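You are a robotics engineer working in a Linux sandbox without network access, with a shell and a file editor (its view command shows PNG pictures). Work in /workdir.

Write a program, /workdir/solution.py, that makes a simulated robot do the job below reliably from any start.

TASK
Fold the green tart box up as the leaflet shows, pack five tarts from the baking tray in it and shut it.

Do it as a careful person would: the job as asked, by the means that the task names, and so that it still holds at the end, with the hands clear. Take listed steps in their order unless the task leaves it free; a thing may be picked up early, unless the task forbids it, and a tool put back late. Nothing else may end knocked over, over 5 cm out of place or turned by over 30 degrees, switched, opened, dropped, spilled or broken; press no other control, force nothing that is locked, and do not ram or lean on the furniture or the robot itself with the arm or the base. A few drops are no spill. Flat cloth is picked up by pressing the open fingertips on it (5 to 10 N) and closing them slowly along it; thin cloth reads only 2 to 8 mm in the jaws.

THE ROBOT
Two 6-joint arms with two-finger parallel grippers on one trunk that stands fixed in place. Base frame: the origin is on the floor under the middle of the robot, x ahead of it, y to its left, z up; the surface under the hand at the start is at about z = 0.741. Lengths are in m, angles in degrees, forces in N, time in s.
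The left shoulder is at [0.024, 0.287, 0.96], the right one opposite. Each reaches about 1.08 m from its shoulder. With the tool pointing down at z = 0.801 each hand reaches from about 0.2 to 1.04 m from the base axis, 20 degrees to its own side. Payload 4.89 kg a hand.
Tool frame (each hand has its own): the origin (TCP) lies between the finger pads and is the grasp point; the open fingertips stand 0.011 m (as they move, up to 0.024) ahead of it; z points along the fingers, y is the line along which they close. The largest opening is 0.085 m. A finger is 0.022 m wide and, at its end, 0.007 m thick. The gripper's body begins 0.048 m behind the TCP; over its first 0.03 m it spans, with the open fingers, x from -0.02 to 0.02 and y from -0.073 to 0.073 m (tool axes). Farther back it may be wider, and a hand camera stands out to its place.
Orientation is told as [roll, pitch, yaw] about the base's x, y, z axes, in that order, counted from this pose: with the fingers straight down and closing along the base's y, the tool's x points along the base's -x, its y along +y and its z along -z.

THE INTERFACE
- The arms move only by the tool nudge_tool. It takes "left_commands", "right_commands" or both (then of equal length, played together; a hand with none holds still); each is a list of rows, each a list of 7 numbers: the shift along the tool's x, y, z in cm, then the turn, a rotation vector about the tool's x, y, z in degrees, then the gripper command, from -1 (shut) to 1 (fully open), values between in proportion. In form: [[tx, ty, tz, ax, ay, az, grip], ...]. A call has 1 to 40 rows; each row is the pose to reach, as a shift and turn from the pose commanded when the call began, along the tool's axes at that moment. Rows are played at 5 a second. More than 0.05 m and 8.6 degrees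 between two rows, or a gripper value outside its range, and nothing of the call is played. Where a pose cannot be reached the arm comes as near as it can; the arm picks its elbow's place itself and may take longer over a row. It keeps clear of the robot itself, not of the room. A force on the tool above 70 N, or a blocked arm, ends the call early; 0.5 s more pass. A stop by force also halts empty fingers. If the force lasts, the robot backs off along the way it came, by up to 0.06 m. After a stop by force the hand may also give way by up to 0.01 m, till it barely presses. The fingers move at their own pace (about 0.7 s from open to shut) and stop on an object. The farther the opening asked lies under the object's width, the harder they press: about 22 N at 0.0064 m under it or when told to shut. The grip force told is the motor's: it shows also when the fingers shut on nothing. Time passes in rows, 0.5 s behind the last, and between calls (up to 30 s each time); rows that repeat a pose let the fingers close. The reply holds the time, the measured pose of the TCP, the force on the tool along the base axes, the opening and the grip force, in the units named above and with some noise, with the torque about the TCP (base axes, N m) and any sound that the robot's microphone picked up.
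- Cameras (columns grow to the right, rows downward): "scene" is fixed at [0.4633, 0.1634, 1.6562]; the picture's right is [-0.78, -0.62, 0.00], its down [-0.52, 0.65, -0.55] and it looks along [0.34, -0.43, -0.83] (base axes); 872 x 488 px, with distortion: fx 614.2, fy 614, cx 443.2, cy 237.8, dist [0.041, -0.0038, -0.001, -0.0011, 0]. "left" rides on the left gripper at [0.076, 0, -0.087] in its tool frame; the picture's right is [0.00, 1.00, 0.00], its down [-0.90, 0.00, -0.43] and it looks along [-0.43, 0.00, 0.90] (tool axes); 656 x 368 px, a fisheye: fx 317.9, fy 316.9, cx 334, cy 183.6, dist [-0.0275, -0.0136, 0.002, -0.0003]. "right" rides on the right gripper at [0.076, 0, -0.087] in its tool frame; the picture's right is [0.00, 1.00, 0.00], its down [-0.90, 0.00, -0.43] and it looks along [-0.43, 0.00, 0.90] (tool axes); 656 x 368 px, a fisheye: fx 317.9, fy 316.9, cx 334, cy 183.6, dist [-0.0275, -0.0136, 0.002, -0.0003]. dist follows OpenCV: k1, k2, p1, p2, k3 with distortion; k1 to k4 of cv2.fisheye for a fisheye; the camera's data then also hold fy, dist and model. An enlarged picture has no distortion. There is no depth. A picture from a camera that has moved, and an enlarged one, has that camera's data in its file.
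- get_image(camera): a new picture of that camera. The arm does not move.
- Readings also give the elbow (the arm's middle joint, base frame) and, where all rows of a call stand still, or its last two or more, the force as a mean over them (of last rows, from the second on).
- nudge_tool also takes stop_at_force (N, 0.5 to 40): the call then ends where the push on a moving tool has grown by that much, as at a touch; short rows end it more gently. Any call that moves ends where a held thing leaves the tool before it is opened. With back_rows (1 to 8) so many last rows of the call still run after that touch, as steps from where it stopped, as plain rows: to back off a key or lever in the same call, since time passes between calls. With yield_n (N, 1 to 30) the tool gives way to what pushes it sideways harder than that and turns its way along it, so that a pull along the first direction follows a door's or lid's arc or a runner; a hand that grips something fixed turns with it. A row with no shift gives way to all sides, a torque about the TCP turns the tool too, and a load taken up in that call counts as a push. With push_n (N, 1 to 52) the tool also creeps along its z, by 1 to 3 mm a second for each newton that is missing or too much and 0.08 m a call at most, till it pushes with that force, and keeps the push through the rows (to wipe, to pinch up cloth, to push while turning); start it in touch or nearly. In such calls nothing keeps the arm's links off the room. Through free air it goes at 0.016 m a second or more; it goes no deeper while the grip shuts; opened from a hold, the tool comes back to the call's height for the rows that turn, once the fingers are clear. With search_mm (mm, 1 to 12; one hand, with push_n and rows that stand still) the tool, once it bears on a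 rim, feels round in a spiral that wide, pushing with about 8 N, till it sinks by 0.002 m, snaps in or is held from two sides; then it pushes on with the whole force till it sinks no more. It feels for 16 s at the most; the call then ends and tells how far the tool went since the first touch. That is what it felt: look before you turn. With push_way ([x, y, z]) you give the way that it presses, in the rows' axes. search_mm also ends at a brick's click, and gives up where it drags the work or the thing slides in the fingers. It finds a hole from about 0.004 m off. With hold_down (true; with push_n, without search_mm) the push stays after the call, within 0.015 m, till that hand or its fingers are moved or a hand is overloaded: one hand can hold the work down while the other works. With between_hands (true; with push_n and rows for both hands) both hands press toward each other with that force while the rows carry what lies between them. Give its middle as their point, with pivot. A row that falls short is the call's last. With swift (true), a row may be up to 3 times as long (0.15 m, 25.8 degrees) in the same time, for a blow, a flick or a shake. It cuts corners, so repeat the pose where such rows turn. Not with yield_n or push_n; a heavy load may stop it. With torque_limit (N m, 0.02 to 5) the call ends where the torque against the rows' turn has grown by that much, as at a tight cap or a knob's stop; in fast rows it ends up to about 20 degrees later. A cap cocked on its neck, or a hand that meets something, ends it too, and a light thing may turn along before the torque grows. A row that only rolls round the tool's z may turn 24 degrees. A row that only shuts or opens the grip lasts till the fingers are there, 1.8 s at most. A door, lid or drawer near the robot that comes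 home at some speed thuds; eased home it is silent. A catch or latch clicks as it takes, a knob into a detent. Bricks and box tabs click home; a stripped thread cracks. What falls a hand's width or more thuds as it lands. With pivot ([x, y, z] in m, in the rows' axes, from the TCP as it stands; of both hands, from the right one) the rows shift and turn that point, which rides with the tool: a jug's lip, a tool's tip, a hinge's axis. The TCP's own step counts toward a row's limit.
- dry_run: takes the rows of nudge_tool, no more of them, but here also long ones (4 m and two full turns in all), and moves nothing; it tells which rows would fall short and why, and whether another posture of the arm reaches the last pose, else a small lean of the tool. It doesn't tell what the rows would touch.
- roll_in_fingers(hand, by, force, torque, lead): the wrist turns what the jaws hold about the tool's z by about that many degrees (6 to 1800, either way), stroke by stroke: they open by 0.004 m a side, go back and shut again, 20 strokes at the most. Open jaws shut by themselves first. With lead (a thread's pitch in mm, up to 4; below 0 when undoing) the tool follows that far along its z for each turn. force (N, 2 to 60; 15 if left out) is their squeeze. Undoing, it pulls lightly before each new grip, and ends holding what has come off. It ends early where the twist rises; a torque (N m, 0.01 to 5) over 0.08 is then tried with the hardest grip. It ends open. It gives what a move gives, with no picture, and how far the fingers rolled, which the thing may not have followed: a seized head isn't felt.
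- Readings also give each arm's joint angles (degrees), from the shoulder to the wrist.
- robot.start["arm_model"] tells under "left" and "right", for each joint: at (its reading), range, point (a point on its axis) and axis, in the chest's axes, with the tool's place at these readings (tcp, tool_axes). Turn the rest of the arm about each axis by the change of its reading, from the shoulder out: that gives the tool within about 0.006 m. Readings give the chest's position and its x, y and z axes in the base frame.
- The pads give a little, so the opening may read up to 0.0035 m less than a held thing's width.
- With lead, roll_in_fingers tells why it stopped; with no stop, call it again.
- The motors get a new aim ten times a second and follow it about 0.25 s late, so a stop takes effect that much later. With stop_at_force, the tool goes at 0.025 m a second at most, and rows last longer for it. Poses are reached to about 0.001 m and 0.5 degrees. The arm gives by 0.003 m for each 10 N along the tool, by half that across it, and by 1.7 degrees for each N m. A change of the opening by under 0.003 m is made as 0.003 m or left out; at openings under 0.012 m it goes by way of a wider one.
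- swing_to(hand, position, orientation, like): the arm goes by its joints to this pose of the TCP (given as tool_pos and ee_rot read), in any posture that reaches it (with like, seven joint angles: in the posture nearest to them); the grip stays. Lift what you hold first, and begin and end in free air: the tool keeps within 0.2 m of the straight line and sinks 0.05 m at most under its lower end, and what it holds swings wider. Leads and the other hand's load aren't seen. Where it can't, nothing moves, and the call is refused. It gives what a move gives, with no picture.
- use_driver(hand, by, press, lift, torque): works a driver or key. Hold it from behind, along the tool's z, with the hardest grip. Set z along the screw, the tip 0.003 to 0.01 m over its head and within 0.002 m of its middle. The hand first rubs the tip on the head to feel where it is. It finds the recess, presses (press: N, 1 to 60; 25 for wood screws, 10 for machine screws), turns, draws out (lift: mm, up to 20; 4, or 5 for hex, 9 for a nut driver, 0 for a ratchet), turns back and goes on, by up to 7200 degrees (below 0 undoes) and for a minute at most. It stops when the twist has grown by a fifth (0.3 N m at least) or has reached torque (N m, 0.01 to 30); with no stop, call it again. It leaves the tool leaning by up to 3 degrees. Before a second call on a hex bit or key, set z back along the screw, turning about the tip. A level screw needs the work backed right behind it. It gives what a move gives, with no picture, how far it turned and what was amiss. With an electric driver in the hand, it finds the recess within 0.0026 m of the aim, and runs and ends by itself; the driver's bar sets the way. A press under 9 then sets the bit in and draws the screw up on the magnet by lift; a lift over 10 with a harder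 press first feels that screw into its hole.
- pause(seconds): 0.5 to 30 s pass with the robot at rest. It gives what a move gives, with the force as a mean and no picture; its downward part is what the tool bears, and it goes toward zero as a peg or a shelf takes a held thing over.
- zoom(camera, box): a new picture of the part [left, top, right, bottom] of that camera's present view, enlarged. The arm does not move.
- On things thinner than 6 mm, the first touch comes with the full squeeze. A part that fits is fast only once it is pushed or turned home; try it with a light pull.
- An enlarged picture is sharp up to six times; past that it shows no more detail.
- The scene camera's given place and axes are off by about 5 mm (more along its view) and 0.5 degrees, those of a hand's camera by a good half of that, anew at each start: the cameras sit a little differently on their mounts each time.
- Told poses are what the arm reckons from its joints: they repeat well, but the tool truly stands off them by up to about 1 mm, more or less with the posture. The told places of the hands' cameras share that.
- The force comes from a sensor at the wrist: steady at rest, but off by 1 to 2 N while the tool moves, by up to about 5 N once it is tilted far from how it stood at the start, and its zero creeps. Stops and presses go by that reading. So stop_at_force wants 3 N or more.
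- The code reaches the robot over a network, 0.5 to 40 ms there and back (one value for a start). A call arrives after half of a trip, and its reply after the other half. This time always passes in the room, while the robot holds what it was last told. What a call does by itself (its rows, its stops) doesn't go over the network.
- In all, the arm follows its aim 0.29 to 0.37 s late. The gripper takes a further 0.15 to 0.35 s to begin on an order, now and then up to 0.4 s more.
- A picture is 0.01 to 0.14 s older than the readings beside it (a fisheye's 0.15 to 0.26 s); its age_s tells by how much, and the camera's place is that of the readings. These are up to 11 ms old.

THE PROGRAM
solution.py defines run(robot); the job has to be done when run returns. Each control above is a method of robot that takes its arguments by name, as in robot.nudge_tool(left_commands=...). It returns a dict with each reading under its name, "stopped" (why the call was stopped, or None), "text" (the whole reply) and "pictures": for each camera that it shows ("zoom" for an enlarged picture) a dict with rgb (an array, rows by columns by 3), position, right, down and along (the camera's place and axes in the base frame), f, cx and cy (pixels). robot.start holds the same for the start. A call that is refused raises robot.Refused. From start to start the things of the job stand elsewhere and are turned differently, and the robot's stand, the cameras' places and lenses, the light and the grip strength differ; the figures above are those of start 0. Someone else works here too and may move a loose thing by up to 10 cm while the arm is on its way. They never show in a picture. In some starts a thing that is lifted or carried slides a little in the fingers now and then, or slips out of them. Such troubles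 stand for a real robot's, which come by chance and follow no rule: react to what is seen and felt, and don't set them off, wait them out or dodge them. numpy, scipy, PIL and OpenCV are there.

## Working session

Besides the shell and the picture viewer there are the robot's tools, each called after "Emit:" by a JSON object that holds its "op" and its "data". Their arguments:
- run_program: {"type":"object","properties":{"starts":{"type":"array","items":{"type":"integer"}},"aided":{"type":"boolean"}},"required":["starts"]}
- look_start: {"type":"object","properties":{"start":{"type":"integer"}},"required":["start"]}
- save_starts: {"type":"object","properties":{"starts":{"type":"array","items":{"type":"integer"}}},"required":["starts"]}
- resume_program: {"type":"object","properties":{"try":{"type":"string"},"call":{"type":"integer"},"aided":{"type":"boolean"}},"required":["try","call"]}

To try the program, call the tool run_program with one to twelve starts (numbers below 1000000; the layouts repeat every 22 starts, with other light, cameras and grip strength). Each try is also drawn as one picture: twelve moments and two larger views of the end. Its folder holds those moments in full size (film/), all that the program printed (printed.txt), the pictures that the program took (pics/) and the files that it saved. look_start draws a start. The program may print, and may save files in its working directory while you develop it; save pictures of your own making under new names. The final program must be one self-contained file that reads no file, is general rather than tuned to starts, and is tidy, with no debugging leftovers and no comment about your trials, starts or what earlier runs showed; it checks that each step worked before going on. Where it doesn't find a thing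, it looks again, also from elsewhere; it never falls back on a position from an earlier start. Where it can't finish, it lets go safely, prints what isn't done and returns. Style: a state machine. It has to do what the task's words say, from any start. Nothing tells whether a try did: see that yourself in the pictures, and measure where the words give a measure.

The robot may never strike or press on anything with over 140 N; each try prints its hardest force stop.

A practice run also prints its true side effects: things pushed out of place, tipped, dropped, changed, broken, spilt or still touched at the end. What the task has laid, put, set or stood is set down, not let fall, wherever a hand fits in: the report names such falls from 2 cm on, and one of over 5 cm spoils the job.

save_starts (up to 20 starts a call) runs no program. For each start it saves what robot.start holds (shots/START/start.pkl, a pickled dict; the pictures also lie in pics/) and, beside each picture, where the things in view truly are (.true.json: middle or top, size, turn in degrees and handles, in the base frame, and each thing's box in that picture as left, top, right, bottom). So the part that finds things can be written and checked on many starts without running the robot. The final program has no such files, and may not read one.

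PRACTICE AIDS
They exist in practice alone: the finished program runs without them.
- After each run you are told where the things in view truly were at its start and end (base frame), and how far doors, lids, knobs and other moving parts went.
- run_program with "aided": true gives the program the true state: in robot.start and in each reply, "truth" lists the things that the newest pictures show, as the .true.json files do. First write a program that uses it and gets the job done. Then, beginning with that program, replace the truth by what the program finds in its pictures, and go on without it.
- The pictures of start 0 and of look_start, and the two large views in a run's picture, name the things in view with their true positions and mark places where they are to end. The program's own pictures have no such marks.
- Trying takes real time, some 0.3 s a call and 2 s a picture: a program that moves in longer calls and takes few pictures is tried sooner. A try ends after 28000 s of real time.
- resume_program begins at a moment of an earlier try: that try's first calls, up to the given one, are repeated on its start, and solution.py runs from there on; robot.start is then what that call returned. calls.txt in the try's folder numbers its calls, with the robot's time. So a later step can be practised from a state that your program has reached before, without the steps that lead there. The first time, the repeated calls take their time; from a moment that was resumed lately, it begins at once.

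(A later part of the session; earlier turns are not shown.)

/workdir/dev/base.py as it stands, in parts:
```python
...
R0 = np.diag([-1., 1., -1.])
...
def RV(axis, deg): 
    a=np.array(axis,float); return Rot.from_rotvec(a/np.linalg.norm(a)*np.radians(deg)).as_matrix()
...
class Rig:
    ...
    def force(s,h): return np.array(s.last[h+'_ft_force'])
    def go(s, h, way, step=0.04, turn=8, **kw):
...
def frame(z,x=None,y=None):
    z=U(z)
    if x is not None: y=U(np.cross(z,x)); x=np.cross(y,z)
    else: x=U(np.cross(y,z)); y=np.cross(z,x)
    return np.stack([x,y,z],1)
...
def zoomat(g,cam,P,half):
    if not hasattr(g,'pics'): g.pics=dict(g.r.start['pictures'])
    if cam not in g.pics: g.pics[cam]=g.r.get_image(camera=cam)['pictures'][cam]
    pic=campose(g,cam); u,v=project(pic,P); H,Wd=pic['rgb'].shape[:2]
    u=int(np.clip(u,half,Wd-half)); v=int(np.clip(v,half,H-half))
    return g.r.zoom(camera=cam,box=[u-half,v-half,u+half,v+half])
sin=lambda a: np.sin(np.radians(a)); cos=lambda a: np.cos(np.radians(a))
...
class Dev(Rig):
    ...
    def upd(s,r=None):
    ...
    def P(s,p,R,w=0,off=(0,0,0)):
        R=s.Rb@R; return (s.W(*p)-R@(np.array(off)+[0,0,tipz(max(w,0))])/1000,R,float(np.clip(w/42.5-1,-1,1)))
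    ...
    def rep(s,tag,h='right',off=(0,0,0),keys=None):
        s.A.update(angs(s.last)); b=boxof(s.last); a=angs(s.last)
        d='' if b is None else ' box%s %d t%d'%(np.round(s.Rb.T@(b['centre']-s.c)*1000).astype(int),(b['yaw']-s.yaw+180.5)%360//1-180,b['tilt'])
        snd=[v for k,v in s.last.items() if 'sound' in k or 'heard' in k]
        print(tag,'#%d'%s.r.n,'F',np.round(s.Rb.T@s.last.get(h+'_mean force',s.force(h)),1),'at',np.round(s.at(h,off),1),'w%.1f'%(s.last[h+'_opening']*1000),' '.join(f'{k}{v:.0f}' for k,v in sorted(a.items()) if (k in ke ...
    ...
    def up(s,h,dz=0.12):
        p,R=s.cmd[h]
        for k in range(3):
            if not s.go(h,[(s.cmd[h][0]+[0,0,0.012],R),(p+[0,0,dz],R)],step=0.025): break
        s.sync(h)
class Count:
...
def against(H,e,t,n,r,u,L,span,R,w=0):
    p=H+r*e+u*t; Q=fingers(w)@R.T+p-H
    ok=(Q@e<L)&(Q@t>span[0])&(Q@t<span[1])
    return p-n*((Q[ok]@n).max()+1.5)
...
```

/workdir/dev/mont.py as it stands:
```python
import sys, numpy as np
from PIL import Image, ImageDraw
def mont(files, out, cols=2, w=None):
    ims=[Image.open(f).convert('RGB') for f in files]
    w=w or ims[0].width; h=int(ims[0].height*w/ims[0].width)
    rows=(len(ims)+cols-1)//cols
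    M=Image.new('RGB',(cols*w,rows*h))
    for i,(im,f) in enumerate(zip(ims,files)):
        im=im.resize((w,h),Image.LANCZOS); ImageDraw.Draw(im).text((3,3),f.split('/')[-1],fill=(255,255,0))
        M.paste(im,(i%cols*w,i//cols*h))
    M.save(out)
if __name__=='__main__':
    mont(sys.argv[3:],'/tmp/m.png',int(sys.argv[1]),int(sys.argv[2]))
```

```bash
cd /workdir; python3 dev/mont.py 2 656 runs/041_start8/pics/*.png runs/041_start8/film/05* runs/041_start8/film/11*
```

```text
(no output)
```

View /tmp/m.png

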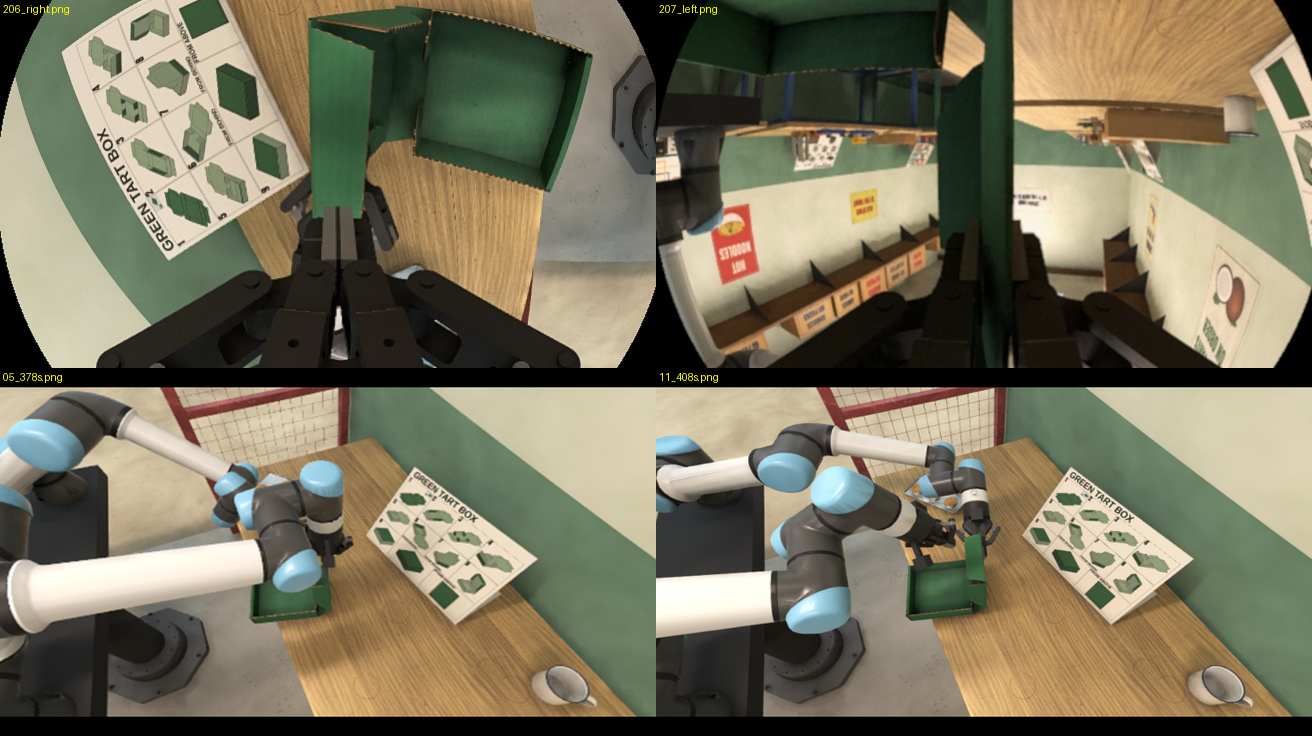

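```bash
cd /workdir; cat > dev/e.py <<'EOF'
def run(robot):
    g=Dev(Count(robot,157),0.7418); K=('BW','LID','FL','RW','LW','RB','LB')
    p,R=g.cmd['right']; g.go('right',[([0.62,-0.45,1.1],R0)])
    p,R=g.cmd['left']; p=p+[0.03,0,-0.004]; Q=RV([0,0,1],-20); R=Q@R
    g.go('left',[(p,R,-1)]*2+[(p,R,0)]*3); 
    for i in range(2): g.go('left',[(p-0.03*R[:,2],R,1),(p-0.12*R[:,2],R,1)],step=0.01)
    g.go('left',[([0.6,-0.05,1.0],R0)]); g.upd(); g.rep('free',keys=K); print(g.c,g.yaw)
    RG=frame([-sin(0),0,-cos(0)],x=[1,0,0])
    G=lambda w,z=25: g.P((0,-88.2,z),RG,w)
    g.go('left',[G(40,100),G(40),G(0),G(0)]); g.rep('grip','left',keys=K)
    g.c[:2]=(0.70,-0.13); g.yaw=180; g.Rb=RV([0,0,1],180)
    g.go('left',[G(0,26),G(40),G(40)],step=0.01,turn=3); g.up('left'); g.upd(); g.rep('placed','left',keys=K)
    RS=frame([0,sin(40),-cos(40)],x=[0,1,0])@RV([0,0,1],180)
    g.go('left',[g.P((0,-110,80),RS),g.P((0,-110,35),RS),g.P((0,-94,35),RS,0,(-11,0,0))]); g.rep('stop','left',keys=K)
    bw=g.A['BW']; l0=bw+g.A['LID']
    def T(l,s=140,bw=bw,dz=0):
        H=np.array([0,91.5+51*cos(bw),1.5+51*sin(bw)]); t=np.interp(l,[60,120],[45,10]); R=frame([0,-sin(t),-cos(t)],x=[1,0,0])
        return g.P(against(H,np.array([0,cos(l),sin(l)]),np.array([1.,0,0]),np.array([0,-sin(l),cos(l)]),s,0,173,(-80,80),R)+[0,0,dz],R)
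    g.go('right',[T(l0-10,dz=100),T(l0-10)])
    a=l0-10
    for b in (90,110,125,140,150,160,165,170,175):
        g.go('right',[T(l) for l in np.linspace(a,b,8)]+[T(b)]*2); a=b; g.rep('l%d'%b,keys=K); print('    L',g.last['left_ft_force'])
    g.r.get_image(camera='right'); zoomat(g,'scene',g.c,70)
EOF
cat dev/base.py dev/e.py > solution.py
```

```text
(no output)
```

Emit:
{"op": "resume_program", "data": {"try": "041_start8", "call": 157, "aided": true}}

```text
start 8: the program crashed; ended at 415 s after 3 calls; force stops 0; side effects: none; picture: runs/042_start8/film.png
truly, at the start (base frame, m): green tart box middle [0.799, -0.149, 0.742], turned 170.0 degrees; tart middle [0.803, 0.127, 0.756], turned 40.0 degrees; green tart box inside top [0.799, -0.151, 0.744], turned 170.0 degrees; tart middle [0.811, 0.23, 0.756], turned -170.0 degrees; tart middle [0.755, 0.184, 0.756], turned 140.0 degrees; tart middle [0.859, 0.173, 0.756], turned 90.0 degrees; tart middle [0.707, 0.242, 0.756], turned -120.0 degrees; green tart box right back ear middle [0.669, -0.246, 0.742], turned to 0.0 degrees (shut 90.0, open 0.0); green tart box right side middle [0.688, -0.131, 0.742], turned to 0.0 degrees (shut 90.0, open 0.0); green tart box right lid wing middle [0.66, -0.362, 0.742], turned to 0.0 degrees (shut 90.0, open 0.0); green tart box right front ear middle [0.708, -0.015, 0.742], turned to -0.0 degrees (shut 90.0, open 0.0); baking tray middle [0.783, 0.207, 0.746], turned 40.0 degrees; green tart box back wall middle [0.78, -0.265, 0.742], turned to -0.0 degrees (shut 90.0, open 0.0); green tart box lid middle [0.761, -0.375, 0.742], turned to 0.0 degrees (shut 90.0, open 0.0); green tart box front wall middle [0.819, -0.034, 0.742],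 turned to -0.0 degrees (shut 90.0, open 0.0)
truly, at the end (base frame, m): green tart box middle [0.668, -0.226, 0.742], turned -102.0 degrees; tart middle [0.803, 0.127, 0.756], turned 40.0 degrees; green tart box inside top [0.67, -0.226, 0.744], turned -102.0 degrees; tart middle [0.811, 0.23, 0.756], turned -170.0 degrees; tart middle [0.755, 0.184, 0.756], turned 140.0 degrees; tart middle [0.859, 0.173, 0.756], turned 90.0 degrees; tart middle [0.707, 0.242, 0.756], turned -120.0 degrees; green tart box left lid wing middle [0.853, -0.186, 0.851], turned to 103.5 degrees (shut 90.0, open 0.0); green tart box lid flap middle [0.881, -0.272, 0.919], turned to 91.5 degrees (shut 90.0, open 0.0); green tart box lid middle [0.851, -0.265, 0.837], turned to 28.5 degrees (shut 90.0, open 0.0); green tart box left back ear middle [0.771, -0.188, 0.769], turned to 82.0 degrees (shut 90.0, open 0.0); green tart box left side middle [0.687, -0.141, 0.768], turned to 88.7 degrees (shut 90.0, open 0.0); green tart box right lid wing middle [0.82, -0.34, 0.851], turned to 97.8 degrees (shut 90.0, open 0.0); green tart box back wall middle [0.78, -0.25, 0.754], turned to 26.8 degrees (shut 90.0, open 0.0); green tart box right back ear middle [0.746, -0.303, 0.769], turned to 82.2 degrees (shut 90.0, open 0.0); green tart box wall top middle [0.582, -0.207, 0.794], turned to 79.4 degrees (shut 90.0, open 0.0)
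truly, parts that move: green tart box right back ear turns from 90 (shut) to 0 (open) degrees: 0 at the start, 0 to 85.3 on the way, 82.2 at the end; green tart box right side turns from 90 (shut) to 0 (open) degrees: 0 at the start, 0 to 88.8 on the way, 88.8 at the end; green tart box right lid wing turns from 90 (shut) to 0 (open) degrees: 0 at the start, 0 to 97.9 on the way, 97.8 at the end; green tart box right front ear turns from 90 (shut) to 0 (open) degrees: -0 at the start, -0 to 89.6 on the way, 89.6 at the end; green tart box back wall turns from 90 (shut) to 0 (open) degrees: -0 at the start, -0 to 43.3 on the way, 26.8 at the end; green tart box lid turns from 90 (shut) to 0 (open) degrees: 0 at the start, 0 to 43.3 on the way, 28.5 at the end; green tart box front wall turns from 90 (shut) to 0 (open) degrees: -0 at the start, -0 to 89.5 on the way, 89.5 at the end; green tart box lid flap turns from 90 (shut) to 0 (open) degrees: -0 at the start, -0.3 to 155.2 on the way, 91.5 at the end
SHORT clock: 415.2
left_tool_pos: [0.838, -0.1258, 0.948]
left_ee_rot: [0.5, -71.1, -109.8]
left_ft_force: [-0.9, -1.6, -1.1]
left_wrist_torque: [-0.09, 0.0, 0.04]
left_opening: 0.0853
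left_grasp_force: 0.0
left_joint angles: [12.7, 80.0, 0.0, 6.4, 68.2, 20.0, -109.6]
left_elbow: [0.467, 0.3209, 1.0339]
r ... ening: 0.0
right_grasp_force: 29.4
right_joint angles: [-17.0, 7.3, 0.0, 88.5, 96.0, 89.8, -17.3]
right_elbow: [0.114, -0.429, 1.3819]
left joints allow a turn about the tool's z of: [60.0, -280.0]
chest position: [-0.0, 0.0001, 0.9602]
chest axes: [[1.0, 0.0, 0.0], [0.0, 1.0, 0.0], [0.0, 0.0, 1.0]]
Traceback (most recent call last):
  File "solution.py", line 202, in run
    for i in range(2): g.go('left',[(p-0.03*R[:,2],R,1),(p-0.12*R[:,2],R,1)],step=0.01)
                       ~~~~^^^^^^^^^^^^^^^^^^^^^^^^^^^^^^^^^^^^^^^^^^^^^^^^^^^^^^^^^^^^
  File "solution.py", line 32, in go
    if not s.last['stopped'] and 'push_n' not in kw and np.linalg.norm(s.meas(h)[0]-s.cmd[h][0])>0.03+0.0006*np.linalg.norm(s.force(h)): print('SHORT',s.last['text'][:300],'...',s.last['text'][-300:]); raise RuntimeError('short')
                                                                                                                                                                                                          ^^^^^^^^^^^^^^^^^^^^^^^^^^^
RuntimeError: short
```

```bash
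cd /workdir; python3 - <<'EOF'
s=open('dev/e.py').read().split('\n')
s=[s[0],s[1].replace('157','160')]+s[6:]
open('dev/e.py','w').write('\n'.join(s))
EOF
head -4 dev/e.py; cat dev/base.py dev/e.py > solution.py
```

```text
def run(robot):
    g=Dev(Count(robot,160),0.7418); K=('BW','LID','FL','RW','LW','RB','LB')
    g.go('left',[([0.6,-0.05,1.0],R0)]); g.upd(); g.rep('free',keys=K); print(g.c,g.yaw)
    RG=frame([-sin(0),0,-cos(0)],x=[1,0,0])
```

Emit:
{"op": "resume_program", "data": {"try": "042_start8", "call": 160, "aided": true}}

```text
start 8: the program ran to its end; ended at 462 s after 18 calls; force stops 0; side effects: tart box front is still touched; tart box lid is still touched; picture: runs/043_start8/film.png
truly, at the start (base frame, m): green tart box middle [0.799, -0.149, 0.742], turned 170.0 degrees; tart middle [0.803, 0.127, 0.756], turned 40.0 degrees; green tart box inside top [0.799, -0.151, 0.744], turned 170.0 degrees; tart middle [0.811, 0.23, 0.756], turned -170.0 degrees; tart middle [0.755, 0.184, 0.756], turned 140.0 degrees; tart middle [0.859, 0.173, 0.756], turned 90.0 degrees; tart middle [0.707, 0.242, 0.756], turned -120.0 degrees; green tart box right back ear middle [0.669, -0.246, 0.742], turned to 0.0 degrees (shut 90.0, open 0.0); green tart box right side middle [0.688, -0.131, 0.742], turned to 0.0 degrees (shut 90.0, open 0.0); green tart box right lid wing middle [0.66, -0.362, 0.742], turned to 0.0 degrees (shut 90.0, open 0.0); green tart box right front ear middle [0.708, -0.015, 0.742], turned to -0.0 degrees (shut 90.0, open 0.0); baking tray middle [0.783, 0.207, 0.746], turned 40.0 degrees; green tart box back wall middle [0.78, -0.265, 0.742], turned to -0.0 degrees (shut 90.0, open 0.0); green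 tart box lid middle [0.761, -0.375, 0.742], turned to 0.0 degrees (shut 90.0, open 0.0); green tart box front wall middle [0.819, -0.034, 0.742], turned to -0.0 degrees (shut 90.0, open 0.0)
truly, at the end (base frame, m): green tart box middle [0.701, -0.129, 0.742], turned -179.0 degrees; tart middle [0.803, 0.127, 0.756], turned 40.0 degrees; tart middle [0.811, 0.23, 0.756], turned -170.0 degrees; tart middle [0.859, 0.173, 0.756], turned 90.0 degrees; tart middle [0.707, 0.242, 0.756], turned -120.0 degrees; green tart box lid middle [0.701, -0.136, 0.8], turned to 88.0 degrees (shut 90.0, open 0.0); green tart box wall top middle [0.699, -0.041, 0.794], turned to 80.1 degrees (shut 90.0, open 0.0); green tart box front wall middle [0.699, -0.037, 0.768], turned to 90.4 degrees (shut 90.0, open 0.0); green tart box lid flap middle [0.699, -0.049, 0.786], turned to 91.0 degrees (shut 90.0, open 0.0); green tart box inner wall middle [0.699, -0.044, 0.769], turned to 99.0 degrees (shut 90.0, open 0.0); green tart box right lid wing middle [0.639, -0.134, 0.798], turned to 172.0 degrees (shut 90.0, open 0.0); green tart box left lid wing middle [0.764, -0.131, 0.798], turned to 172.0 degrees (shut 90.0, open 0.0); green tart box right side middle [0.616, -0.131, 0.768], turned to 91.7 degrees (shut 90.0, open 0.0); green tart box back wall middle [0.703, -0.221, 0.768], turned to 87.4 degrees (shut 90.0, open 0.0); green tart box left side middle [0.787, -0.127, 0.768], turned to 91.7 degrees (shut 90.0, open 0.0); green tart box right back ear middle [0.642, -0.204, 0.767], turned to 120.3 degrees (shut 90.0, open 0.0)
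truly, parts that move: green tart box right back ear turns from 90 (shut) to 0 (open) degrees: 0 at the start, 0 to 120.3 on the way, 120.3 at the end; green tart box right side turns from 90 (shut) to 0 (open) degrees: 0 at the start, 0 to 91.7 on the way, 91.7 at the end; green tart box right lid wing turns from 90 (shut) to 0 (open) degrees: 0 at the start, 0 to 172 on the way, 172 at the end; green tart box right front ear turns from 90 (shut) to 0 (open) degrees: -0 at the start, -0 to 90 on the way, 89.9 at the end; green tart box back wall turns from 90 (shut) to 0 (open) degrees: -0 at the start, -0 to 87.4 on the way, 87.4 at the end; green tart box lid turns from 90 (shut) to 0 (open) degrees: 0 at the start, 0 to 91 on the way, 88 at the end; green tart box front wall turns from 90 (shut) to 0 (open) degrees: -0 at the start, -0 to 90.5 on the way, 90.4 at the end; green tart box left lid wing turns from 90 (shut) to 0 (open) degrees: 172 at the start, 103.3 to 172 on the way, 172 at the end
free #161 F [-0.7  0.3  0.1] at [229.6   1.  334.2] w0.0 FL92 LB82 LW104 RW98 box[0 0 0] 0 t0
[ 0.6683 -0.2256  0.7418] 257.6311869190381
grip #162 F [-0.1  0.4  0.3] at [ -0.8 -88.3  24.1] w9.7 BW26 LB82 LW104 RB82 box[0 1 1] 0 t0
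placed #164 F [-0.5  0.  -0.1] at [ -1.7 -88.8 145.2] w40.5 BW26 FL91 LB82 LW103 RB82 box[0 0 0] 1 t0
stop #165 F [ 0.3  0.9 -0.9] at [   0.5 -101.9   27.5] w0.0 BW26 FL91 LB82 RB82 box[0 0 0] 1 t0
l90 #167 F [1.1 0.7 0.6] at [ -0.2 147.2 164. ] w0.0 BW39 FL91 LID47 LW103 RW98 box[ 0 -1  1] 1 t0
    L [-0.3, -0.5, -0.5]
l110 #168 F [0.5 0.9 0.6] at [  0.3  97.2 157.6] w0.0 BW52 FL91 LID53 LW103 RW98 box[ 0 -1  1] 1 t0
    L [-0.2, -0.7, -0.5]
l125 #169 F [0.9 2.5 4.3] at [ -0.5  62.7 143. ] w0.0 BW60 FL91 LID62 LW103 RW98 box[ 0 -1  0] 1 t0
    L [0.1, 1.4, -0.9]
l140 #170 F [ 5.4 19.9 38.4] at [ -2.6  38.8 135. ] w0.0 BW69 FL91 LID61 LW112 RW109 box[-1 -4  0] 1 t0
    L [1.1, 5.9, 0.7]
l150 #171 F [1.5 1.5 3.7] at [-0.6 18.9 98. ] w0.0 BW79 FL91 LB118 LID73 LW150 RB119 RW149 box[-1 -2  0] 1 t0
    L [0.4, 1.4, -0.7]
l160 #172 F [-0.5  1.8  3.3] at [-0.4  7.4 74.7] w0.0 BW81 FL91 LID85 LW166 RB114 RW166 box[-1 -1  0] 1 t0
    L [-0.1, 0.8, -0.7]
l165 #173 F [1.6 2.1 5.7] at [-0.4  3.6 63.5] w0.0 BW83 FL91 LID91 LW172 RW172 box[-1 -1  0] 1 t0
    L [-0.1, 1.1, -0.7]
l170 #174 F [ 7.1  6.6 28.6] at [-0.5  1.  61.5] w0.0 BW85 FL91 LID90 LW172 RW172 box[-1 -1  0] 1 t0
    L [0.3, 1.2, -0.9]
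l175 #175 F [14.4  5.5 50.5] at [-0.3 -0.8 60.8] w0.0 BW87 FL91 LID88 LW172 RW172 box[-1 -1  0] 1 t0
    L [0.3, 0.9, -0.9]
```

```bash
cd /workdir
cat > dev/e.py <<'EOF'
def run(robot):
    g=Dev(Count(robot,166),0.7418); K=('BW','LID','FL','RW','LW','RB','LB')
    def T(l,s,bw,dz=0):
        H=np.array([0,91.5+51*cos(bw),1.5+51*sin(bw)]); t=np.interp(l,[60,100,160],[45,30,0]); R=frame([0,-sin(t),-cos(t)],x=[0,1,0])
        return g.P(against(H,np.array([0,cos(l),sin(l)]),np.array([1.,0,0]),np.array([0,-sin(l),cos(l)]),s,0,173,(-80,80),R)+[0,0,dz],R)
    g.go('right',[T(l,140,26) for l in range(44,100,8)]); g.rep('up',keys=K)
    g.go('right',[T(100,140-110*k,26+66*k) for k in np.linspace(0,1,15)]); g.rep('bw',keys=K)
    a=100
    for b in (120,135,150,160,165,170,175,180,185):
        g.go('right',[T(l,30,92) for l in np.linspace(a,b,4)]+[T(b,30,92)]*2); a=b; g.rep('l%d'%b,keys=K); print('    L',g.last['left_ft_force'])
    g.r.get_image(camera='left'); zoomat(g,'scene',g.c,70)
EOF
cat dev/base.py dev/e.py > solution.py
```

```text
(no output)
```

Emit:
{"op": "resume_program", "data": {"try": "043_start8", "call": 166, "aided": true}}

```text
start 8: the program crashed; ended at 461 s after 10 calls; force stops 1, the hardest at 72 N; side effects: tart box front is still touched; tart box lid is still touched; picture: runs/044_start8/film.png
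truly, at the start (base frame, m): green tart box middle [0.799, -0.149, 0.742], turned 170.0 degrees; tart middle [0.803, 0.127, 0.756], turned 40.0 degrees; green tart box inside top [0.799, -0.151, 0.744], turned 170.0 degrees; tart middle [0.811, 0.23, 0.756], turned -170.0 degrees; tart middle [0.755, 0.184, 0.756], turned 140.0 degrees; tart middle [0.859, 0.173, 0.756], turned 90.0 degrees; tart middle [0.707, 0.242, 0.756], turned -120.0 degrees; green tart box right back ear middle [0.669, -0.246, 0.742], turned to 0.0 degrees (shut 90.0, open 0.0); green tart box right side middle [0.688, -0.131, 0.742], turned to 0.0 degrees (shut 90.0, open 0.0); green tart box right lid wing middle [0.66, -0.362, 0.742], turned to 0.0 degrees (shut 90.0, open 0.0); green tart box right front ear middle [0.708, -0.015, 0.742], turned to -0.0 degrees (shut 90.0, open 0.0); baking tray middle [0.783, 0.207, 0.746], turned 40.0 degrees; green tart box back wall middle [0.78, -0.265, 0.742], turned to -0.0 degrees (shut 90.0, open 0.0); green tart box lid middle [0.761, -0.375, 0.742], turned to 0.0 degrees (shut 90.0, open 0.0); green tart box front wall middle [0.819, -0.034, 0.742], turned to -0.0 degrees (shut 90.0, open 0.0)
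truly, at the end (base frame, m): green tart box middle [0.702, -0.123, 0.742], turned -179.0 degrees; tart middle [0.803, 0.127, 0.756], turned 40.0 degrees; tart middle [0.811, 0.23, 0.756], turned -170.0 degrees; tart middle [0.859, 0.173, 0.756], turned 90.0 degrees; green tart box wall top middle [0.7, -0.036, 0.794], turned to 80.0 degrees (shut 90.0, open 0.0); green tart box inner wall middle [0.7, -0.039, 0.769], turned to 99.1 degrees (shut 90.0, open 0.0); green tart box lid middle [0.702, -0.16, 0.855], turned to 51.2 degrees (shut 90.0, open 0.0); green tart box back wall middle [0.704, -0.218, 0.768], turned to 83.4 degrees (shut 90.0, open 0.0); green tart box left lid wing middle [0.779, -0.142, 0.844], turned to 104.2 degrees (shut 90.0, open 0.0); green tart box right lid wing middle [0.618, -0.145, 0.843], turned to 84.3 degrees (shut 90.0, open 0.0); green tart box left back ear middle [0.762, -0.205, 0.768], turned to 101.0 degrees (shut 90.0, open 0.0); green tart box right back ear middle [0.62, -0.185, 0.768], turned to 172.0 degrees (shut 90.0, open 0.0); green tart box lid flap middle [0.701, -0.085, 0.901], turned to 91.4 degrees (shut 90.0, open 0.0); green tart box left side middle [0.788, -0.121, 0.768], turned to 90.6 degrees (shut 90.0, open 0.0); green tart box right side middle [0.615, -0.125, 0.768], turned to 88.6 degrees (shut 90.0, open 0.0); baking tray middle [0.783, 0.207, 0.746], turned 40.0 degrees
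truly, parts that move: green tart box right back ear turns from 90 (shut) to 0 (open) degrees: 0 at the start, 0 to 172 on the way, 172 at the end; green tart box right side turns from 90 (shut) to 0 (open) degrees: 0 at the start, 0 to 88.8 on the way, 88.6 at the end; green tart box right lid wing turns from 90 (shut) to 0 (open) degrees: 0 at the start, 0 to 97.8 on the way, 84.3 at the end; green tart box right front ear turns from 90 (shut) to 0 (open) degrees: -0 at the start, -0 to 90.8 on the way, 90.7 at the end; green tart box back wall turns from 90 (shut) to 0 (open) degrees: -0 at the start, -0 to 83.4 on the way, 83.4 at the end; green tart box lid turns from 90 (shut) to 0 (open) degrees: 0 at the start, 0 to 62.4 on the way, 51.2 at the end; green tart box front wall turns from 90 (shut) to 0 (open) degrees: -0 at the start, -0 to 90.5 on the way, 90.3 at the end; green tart box left lid wing turns from 90 (shut) to 0 (open) degrees: 172 at the start, 103.3 to 172 on the way, 104.2 at the end
up #167 F [1.5 0.6 0.5] at [ -0.1 143.5 164.4] w0.0 BW42 FL91 LID46 LW103 RW98 box[ 0 -1  0] 1 t0
bw #168 F [ 1.6  7.3 12.7] at [-0.7 97.6 89.5] w0.0 BW58 LB90 LID62 LW103 RB91 RW98 box[ 0 -2  0] 1 t0
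l120 #169 F [ 2.2 11.7 16.1] at [-1.6 85.8 90.1] w0.0 BW66 LB116 LID60 LW103 RB123 RW97 box[ 0 -4  0] 1 t0
    L [-1.2, 5.2, -0.8]
l135 #170 F [ 3.8 17.9 25.2] at [-1.9 80.  90.9] w0.0 BW70 LB128 LID58 LW103 RB140 RW96 box[-1 -5  0] 1 t0
    L [-0.1, 8.4, -0.8]
l150 #171 F [ 6.  24.1 39.7] at [-2.1 74.7 91.8] w0.0 BW74 LB139 LID57 LW103 RB155 RW94 box[-1 -6  0] 1 t0
    L [1.6, 10.4, -0.8]
l160 #172 F [ 6.9 23.  51.6] at [-2.3 70.2 91.8] w0.0 BW78 FL91 LB148 LID55 LW106 RW85 box[-1 -6  0] 1 t0
    L [2.2, 10.5, -0.7]
l165 #173 F [ 7.4 22.5 55. ] at [-3.1 69.  90.3] w0.0 BW80 FL91 LB150 LID54 LW106 RW84 box[-1 -6  0] 1 t0
    L [2.2, 10.8, -0.6]
l170 #174 F [ 7.4 24.2 61.1] at [-3.7 67.9 89.5] w0.0 BW81 FL91 LB152 LID53 LW107 RW84 box[-1 -6  0] 1 t0
    L [2.5, 11.0, -0.7]
l175 #175 F [ 6.5 24.1 63.2] at [-4.4 68.  87.6] w0.0 BW82 LB152 LID52 LW107 RB172 RW84 box[-1 -7  0] 1 t0
    L [2.4, 11.5, -0.6]
STOP right stopped in row 5 (right hand): the force on the tool passed its limit at 72 N (the readings are from after the stop); the commanded pose is now the measured one
Traceback (most recent call last):
  File "solution.py", line 206, in run
    g.go('right',[T(l,30,92) for l in np.linspace(a,b,4)]+[T(b,30,92)]*2); a=b; g.rep('l%d'%b,keys=K); print('    L',g.last['left_ft_force'])
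    ~~~~^^^^^^^^^^^^^^^^^^^^^^^^^^^^^^^^^^^^^^^^^^^^^^^^^^^^^^^^^^^^^^^^^
  File "solution.py", line 36, in go
    if 'as was asked' not in s.last['stopped'] and 'held thing' not in s.last['stopped']: print('STOP', h, s.last['stopped']); raise RuntimeError('stop')
                                                                                                                               ^^^^^^^^^^^^^^^^^^^^^^^^^^
RuntimeError: stop
```

```bash
cd /workdir
cat > dev/e.py <<'EOF'
def run(robot):
    g=Dev(Count(robot,166),0.7418); K=('BW','LID','FL','RW','LW','RB','LB')
    RT=lambda t: frame([0,sin(t),-cos(t)],x=[1,0,0])
    off=(0,6.5,0)
    def B(a,t,r=40): return g.P((0,91.5+r*cos(a)+1.5*sin(a),1.5+r*sin(a)-1.5*cos(a)),RT(t),0,off)
    g.go('right',[g.P((0,220,60),RT(-50)),g.P((0,140,6),RT(-50)),B(15,-50)],step=0.015); g.rep('under',keys=K)
    g.go('right',[B(a,np.interp(a,[15,92],[-50,-25])) for a in np.linspace(20,94,12)]+[B(94,-25)]*15); g.rep('bw',keys=K); print('    L',g.last['left_ft_force'])
    def C(t,dy=-2,dz=0): return g.P((0,93+dy,53+dz),RT(t),0,(0,12.3,-14))
    a=-10
    for b in (0,10,20,30,38,44,48,52):
        g.go('right',[C(t,-2,-t/20) for t in np.linspace(a,b,4)]+[C(b,-2,-b/20)]*2); a=b; g.rep('t%d'%b,off=(0,12.3,-14),keys=K); print('    L',g.last['left_ft_force'],g.last['right_wrist_torque'])
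        if np.linalg.norm(g.force('right'))>25: break
    g.r.get_image(camera='right'); zoomat(g,'scene',g.c,70)
EOF
cat dev/base.py dev/e.py > solution.py
```

```text
(no output)
```

Emit:
{"op": "resume_program", "data": {"try": "043_start8", "call": 166, "aided": true}}

```text
start 8: the program ran to its end; ended at 463 s after 13 calls; force stops 0; side effects: tart box front is still touched; tart box lid is still touched; picture: runs/045_start8/film.png
truly, at the start (base frame, m): green tart box middle [0.799, -0.149, 0.742], turned 170.0 degrees; tart middle [0.803, 0.127, 0.756], turned 40.0 degrees; green tart box inside top [0.799, -0.151, 0.744], turned 170.0 degrees; tart middle [0.811, 0.23, 0.756], turned -170.0 degrees; tart middle [0.755, 0.184, 0.756], turned 140.0 degrees; tart middle [0.859, 0.173, 0.756], turned 90.0 degrees; tart middle [0.707, 0.242, 0.756], turned -120.0 degrees; green tart box right back ear middle [0.669, -0.246, 0.742], turned to 0.0 degrees (shut 90.0, open 0.0); green tart box right side middle [0.688, -0.131, 0.742], turned to 0.0 degrees (shut 90.0, open 0.0); green tart box right lid wing middle [0.66, -0.362, 0.742], turned to 0.0 degrees (shut 90.0, open 0.0); green tart box right front ear middle [0.708, -0.015, 0.742], turned to -0.0 degrees (shut 90.0, open 0.0); baking tray middle [0.783, 0.207, 0.746], turned 40.0 degrees; green tart box back wall middle [0.78, -0.265, 0.742], turned to -0.0 degrees (shut 90.0, open 0.0); green tart box lid middle [0.761, -0.375, 0.742], turned to 0.0 degrees (shut 90.0, open 0.0); green tart box front wall middle [0.819, -0.034, 0.742], turned to -0.0 degrees (shut 90.0, open 0.0)
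truly, at the end (base frame, m): green tart box middle [0.7, -0.128, 0.742], turned -179.0 degrees; tart middle [0.803, 0.127, 0.756], turned 40.0 degrees; tart middle [0.811, 0.23, 0.756], turned -170.0 degrees; tart middle [0.755, 0.184, 0.756], turned 140.0 degrees; tart middle [0.859, 0.173, 0.756], turned 90.0 degrees; green tart box wall top middle [0.699, -0.039, 0.794], turned to 82.3 degrees (shut 90.0, open 0.0); green tart box front wall middle [0.699, -0.036, 0.768], turned to 89.5 degrees (shut 90.0, open 0.0); green tart box lid flap middle [0.699, -0.047, 0.817], turned to 91.4 degrees (shut 90.0, open 0.0); green tart box back wall middle [0.702, -0.219, 0.768], turned to 90.7 degrees (shut 90.0, open 0.0); green tart box right back ear middle [0.643, -0.215, 0.769], turned to 93.7 degrees (shut 90.0, open 0.0); green tart box lid middle [0.701, -0.135, 0.816], turned to 74.5 degrees (shut 90.0, open 0.0); green tart box left lid wing middle [0.778, -0.125, 0.798], turned to 103.3 degrees (shut 90.0, open 0.0); green tart box right lid wing middle [0.621, -0.128, 0.797], turned to 97.8 degrees (shut 90.0, open 0.0); green tart box left side middle [0.788, -0.126, 0.768], turned to 88.6 degrees (shut 90.0, open 0.0); green tart box right side middle [0.613, -0.129, 0.768], turned to 88.7 degrees (shut 90.0, open 0.0); baking tray middle [0.783, 0.207, 0.746], turned 40.0 degrees
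truly, parts that move: green tart box right back ear turns from 90 (shut) to 0 (open) degrees: 0 at the start, 0 to 93.7 on the way, 93.7 at the end; green tart box right side turns from 90 (shut) to 0 (open) degrees: 0 at the start, 0 to 88.8 on the way, 88.7 at the end; green tart box right lid wing turns from 90 (shut) to 0 (open) degrees: 0 at the start, 0 to 97.8 on the way, 97.8 at the end; green tart box right front ear turns from 90 (shut) to 0 (open) degrees: -0 at the start, -0 to -0 on the way, -0 at the end; green tart box back wall turns from 90 (shut) to 0 (open) degrees: -0 at the start, -0 to 90.7 on the way, 90.7 at the end; green tart box lid turns from 90 (shut) to 0 (open) degrees: 0 at the start, 0 to 74.6 on the way, 74.5 at the end; green tart box front wall turns from 90 (shut) to 0 (open) degrees: -0 at the start, -0 to 89.6 on the way, 89.5 at the end; green tart box wall top turns from 90 (shut) to 0 (open) degrees: 79.9 at the start, 79.9 to 82.3 on the way, 82.3 at the end
under #167 F [1.6 0.9 0.9] at [  0.2 135.1   5.7] w0.0 BW30 LB82 LID44 LW103 RB82 RW98 box[ 1 -1  1] -1 t0
bw #168 F [1.1 3.3 0.1] at [ 0.2 97.8 39.3] w0.0 BW90 LB90 LID33 LW103 RB90 RW98 box[ 0 -1  2] -1 t1
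    L [-0.4, 2.0, -0.9]
t0 #169 F [-0.2  2.4  0. ] at [-0.2 91.5 53.8] w0.0 BW90 LB90 LID34 LW103 RB90 RW98 box[ 0 -1  0] 0 t0
    L [-0.4, 1.4, -0.9] [-0.01, 0.04, -0.02]
t10 #170 F [-0.3  1.9  0.4] at [-0.3 91.2 53. ] w0.0 BW90 LB90 LID44 LW103 RB90 RW98 box[ 0 -1  1] 0 t0
    L [-0.4, 0.6, -0.6] [-0.02, 0.03, -0.03]
t20 #171 F [-1.2  1.3  0.9] at [-0.4 91.2 53.1] w0.0 BW90 FL91 LB90 LID54 LW103 RB90 box[ 0 -1  0] 0 t0
    L [-0.3, -0.1, -0.5] [0.03, 0.15, -0.12]
t30 #172 F [-2.4  2.4  2.7] at [-0.6 91.2 52.4] w0.0 BW90 FL91 LB90 LID64 LW103 RB90 box[ 0 -1  0] 0 t0
    L [-0.2, 0.9, -0.8] [0.01, 0.18, -0.21]
t38 #173 F [-1.2  2.2  3. ] at [-0.4 91.2 52.6] w0.0 BW90 FL91 LB90 LID73 LW103 RB90 box[ 0 -1  0] 0 t0
    L [-0.5, 0.2, -0.8] [0.05, 0.17, -0.22]
t44 #174 F [-1.2  7.2 12.3] at [-0.9 91.5 55.5] w0.0 BW90 FL91 LB90 LID75 LW103 RB90 box[ 0 -1  0] 0 t0
    L [-0.2, 2.3, -1.0] [1.01, 0.31, -0.16]
t48 #175 F [ 0.6 12.  22. ] at [-1.4 92.  59.5] w0.0 BW91 FL91 LB90 LID75 LW103 RB90 box[ 0 -2  0] 0 t0
    L [0.6, 2.5, -0.9] [1.85, 0.38, -0.07]
t52 #176 F [ 2.8 17.4 33.4] at [-2.9 91.7 63. ] w0.0 BW91 FL91 LB93 LID74 LW103 RB94 box[ 0 -2  0] 0 t0
    L [0.8, 4.2, -0.9] [2.78, 0.47, 0.11]
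```

```bash
cd /workdir; cat > dev/e.py <<'EOF'
def run(robot):
    g=Dev(Count(robot,173),0.7418); K=('BW','LID','FL','RW','LW','RB','LB')
    RT=lambda t: frame([0,sin(t),-cos(t)],x=[1,0,0])@np.eye(3)
    def C(t,dy=-2,dz=0): return g.P((0,93+dy,53+dz),RT(t),0,(0,12.3,-14))
    for t,dy in ((38,3),(38,6),(42,6),(46,6),(49,3),(52,0),(54,-1),(56,-1)):
        g.go('right',[C(t,dy,0)]*3,turn=2); g.rep('t%d'%t,off=(0,12.3,-14),keys=K); print('    L',g.last['left_ft_force'],g.last['right_wrist_torque'])
        if np.linalg.norm(g.force('right'))>20: break
    zoomat(g,'scene',g.c,70)
    for t,dy in ((45,-1),(30,-1),(10,-1),(10,10),(10,30)):
        g.go('right',[C(t,dy,0)]*8,turn=3); g.rep('t%d'%t,off=(0,12.3,-14),keys=K)
    g.r.get_image(camera='right'); zoomat(g,'scene',g.c,70)
EOF
cat dev/base.py dev/e.py > solution.py
```

```text
(no output)
```

Emit:
{"op": "resume_program", "data": {"try": "045_start8", "call": 173, "aided": true}}

```text
start 8: the program ran to its end; ended at 478 s after 14 calls; force stops 0; side effects: tart box lid is still touched; picture: runs/046_start8/film.png
truly, at the start (base frame, m): green tart box middle [0.799, -0.149, 0.742], turned 170.0 degrees; tart middle [0.803, 0.127, 0.756], turned 40.0 degrees; green tart box inside top [0.799, -0.151, 0.744], turned 170.0 degrees; tart middle [0.811, 0.23, 0.756], turned -170.0 degrees; tart middle [0.755, 0.184, 0.756], turned 140.0 degrees; tart middle [0.859, 0.173, 0.756], turned 90.0 degrees; tart middle [0.707, 0.242, 0.756], turned -120.0 degrees; green tart box right back ear middle [0.669, -0.246, 0.742], turned to 0.0 degrees (shut 90.0, open 0.0); green tart box right side middle [0.688, -0.131, 0.742], turned to 0.0 degrees (shut 90.0, open 0.0); green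 tart box right lid wing middle [0.66, -0.362, 0.742], turned to 0.0 degrees (shut 90.0, open 0.0); green tart box right front ear middle [0.708, -0.015, 0.742], turned to -0.0 degrees (shut 90.0, open 0.0); baking tray middle [0.783, 0.207, 0.746], turned 40.0 degrees; green tart box back wall middle [0.78, -0.265, 0.742], turned to -0.0 degrees (shut 90.0, open 0.0); green tart box lid middle [0.761, -0.375, 0.742], turned to 0.0 degrees (shut 90.0, open 0.0); green tart box front wall middle [0.819, -0.034, 0.742], turned to -0.0 degrees (shut 90.0, open 0.0)
truly, at the end (base frame, m): green tart box middle [0.701, -0.13, 0.742], turned -179.0 degrees; tart middle [0.803, 0.127, 0.756], turned 40.0 degrees; tart middle [0.811, 0.23, 0.756], turned -170.0 degrees; tart middle [0.755, 0.184, 0.756], turned 140.0 degrees; tart middle [0.859, 0.173, 0.756], turned 90.0 degrees; green tart box wall top middle [0.699, -0.041, 0.794], turned to 80.0 degrees (shut 90.0, open 0.0); green tart box front wall middle [0.699, -0.038, 0.768], turned to 89.5 degrees (shut 90.0, open 0.0); green tart box back wall middle [0.702, -0.229, 0.767], turned to 72.1 degrees (shut 90.0, open 0.0); green tart box right back ear middle [0.643, -0.22, 0.769], turned to 88.1 degrees (shut 90.0, open 0.0); green tart box left back ear middle [0.761, -0.218, 0.769], turned to 88.1 degrees (shut 90.0, open 0.0); green tart box lid middle [0.701, -0.185, 0.861], turned to 54.5 degrees (shut 90.0, open 0.0); green tart box right lid wing middle [0.622, -0.169, 0.851], turned to 97.8 degrees (shut 90.0, open 0.0); green tart box left lid wing middle [0.779, -0.166, 0.852], turned to 103.3 degrees (shut 90.0, open 0.0); green tart box right side middle [0.613, -0.131, 0.768], turned to 88.7 degrees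 (shut 90.0, open 0.0); green tart box left side middle [0.788, -0.128, 0.768], turned to 88.7 degrees (shut 90.0, open 0.0); green tart box lid flap middle [0.7, -0.117, 0.917], turned to 91.2 degrees (shut 90.0, open 0.0)
truly, parts that move: green tart box right back ear turns from 90 (shut) to 0 (open) degrees: 0 at the start, 0 to 92.5 on the way, 88.1 at the end; green tart box right side turns from 90 (shut) to 0 (open) degrees: 0 at the start, 0 to 88.8 on the way, 88.7 at the end; green tart box right lid wing turns from 90 (shut) to 0 (open) degrees: 0 at the start, 0 to 97.8 on the way, 97.8 at the end; green tart box right front ear turns from 90 (shut) to 0 (open) degrees: -0 at the start, -0 to -0 on the way, -0 at the end; green tart box back wall turns from 90 (shut) to 0 (open) degrees: -0 at the start, -0 to 90.7 on the way, 72.1 at the end; green tart box lid turns from 90 (shut) to 0 (open) degrees: 0 at the start, 0 to 74.7 on the way, 54.5 at the end; green tart box front wall turns from 90 (shut) to 0 (open) degrees: -0 at the start, -0 to 90.5 on the way, 89.5 at the end; green tart box wall top turns from 90 (shut) to 0 (open) degrees: 79.9 at the start, 79.9 to 80 on the way, 80 at the end
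t38 #174 F [-2.2 -0.2  0.5] at [ 0.7 95.9 51.7] w0.0 BW90 FL91 LB90 LID72 LW103 RB90 box[0 1 0] 0 t0
    L [-0.5, -0.7, -0.9] [0.01, 0.16, -0.23]
t38 #175 F [-2.2 -0.3  0.8] at [ 0.8 98.8 52. ] w0.0 BW90 FL91 LB90 LID72 LW103 RB90 box[0 1 0] 0 t0
    L [-0.4, -0.8, -0.8] [0.04, 0.19, -0.23]
t42 #176 F [-1.2  1.2  3.7] at [ 0.4 98.8 53.1] w0.0 BW90 FL91 LB90 LID75 LW103 RB90 box[0 1 0] 0 t0
    L [-0.3, -0.8, -0.9] [0.33, 0.1, -0.17]
t46 #177 F [ 0.4  6.4 14.3] at [-0.8 99.2 56.9] w0.0 BW90 FL91 LB90 LID75 LW103 RB90 box[0 0 0] 0 t0
    L [0.1, 0.8, -0.7] [1.23, 0.16, -0.13]
t49 #178 F [ 1.9 13.9 21.7] at [-1.6 98.  60. ] w0.0 BW91 FL92 LB91 LID74 LW103 RB91 box[-1 -1  0] 0 t0
    L [0.5, 4.4, -0.8] [1.8, 0.31, -0.12]
t45 #181 F [-1.2 13.5 13.1] at [-1.1 95.2 55.6] w0.0 BW91 FL93 LB92 LID74 LW103 RB92 box[-1 -3  0] 0 t0
t30 #182 F [-1.3  2.   3.6] at [-0.2 92.5 51.9] w0.0 BW90 FL91 LB90 LID65 RB90 RW98 box[-1  0  0] 0 t0
t10 #183 F [-0.7  3.1  0.4] at [ 0.1 92.1 51.7] w0.0 BW90 FL91 LB90 LID49 RB90 RW98 box[-1  0  0] 0 t0
t10 #184 F [-0.4  0.1  0.5] at [  0.  103.3  51.9] w0.0 BW80 LB89 LID54 LW103 RB89 RW98 box[-1  1  0] 0 t0
t10 #185 F [-0.6 -0.   0.2] at [  0.5 122.8  52.2] w0.0 BW72 LB88 LID54 LW103 RB88 RW98 box[-1  1  0] 0 t0
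```

```bash
cd /workdir
cat > dev/e.py <<'EOF'
def run(robot):
    g=Dev(Count(robot,173),0.7418); K=('BW','LID','FL','RW','LW','RB','LB')
    RT=lambda t: frame([0,sin(t),-cos(t)],x=[1,0,0])@np.eye(3)
    def C(t,dy=-2,dz=0): return g.P((0,93+dy,53+dz),RT(t),0,(0,12.3,-14))
    RS=frame([0,sin(40),-cos(40)],x=[0,1,0])@RV([0,0,1],180); o=(-11,0,0)
    g.go('left',[g.P((0,-100,35),RS,0,o),g.P((0,-100,69),RS,0,o),g.P((0,-80,69),RS,0,o),g.P((0,-80,69),RS,0,o)],step=0.006); g.rep('tuck','left',o,keys=K)
    for t,dy in ((41,-1),(44,-1),(46,-1)):
        g.go('right',[C(t,dy,0)]*3,turn=2); g.rep('t%d'%t,off=(0,12.3,-14),keys=K); print('    L',g.last['left_ft_force'],g.last['right_wrist_torque'])
        if np.linalg.norm(g.force('right'))>20: break
    g.go('left',[g.P((0,-110,69),RS,0,o),g.P((0,-200,120),RS,0,o)],step=0.02); g.rep('away','left',o,keys=K)
    for t,dy in ((50,-1),(53,-1),(55,-1),(57,-1),(59,-1)):
        g.go('right',[C(t,dy,0)]*3,turn=2); g.rep('t%d'%t,off=(0,12.3,-14),keys=K); print('    L',g.last['right_wrist_torque'])
        if np.linalg.norm(g.force('right'))>20: break
    zoomat(g,'scene',g.c,70); g.r.pause(seconds=8)
    for t,dy in ((45,-1),(30,-1),(10,10)):
        g.go('right',[C(t,dy,0)]*8,turn=3); g.rep('t%d'%t,off=(0,12.3,-14),keys=K)
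    g.r.get_image(camera='left'); zoomat(g,'scene',g.c,70)
EOF
cat dev/base.py dev/e.py > solution.py
```

```text
(no output)
```

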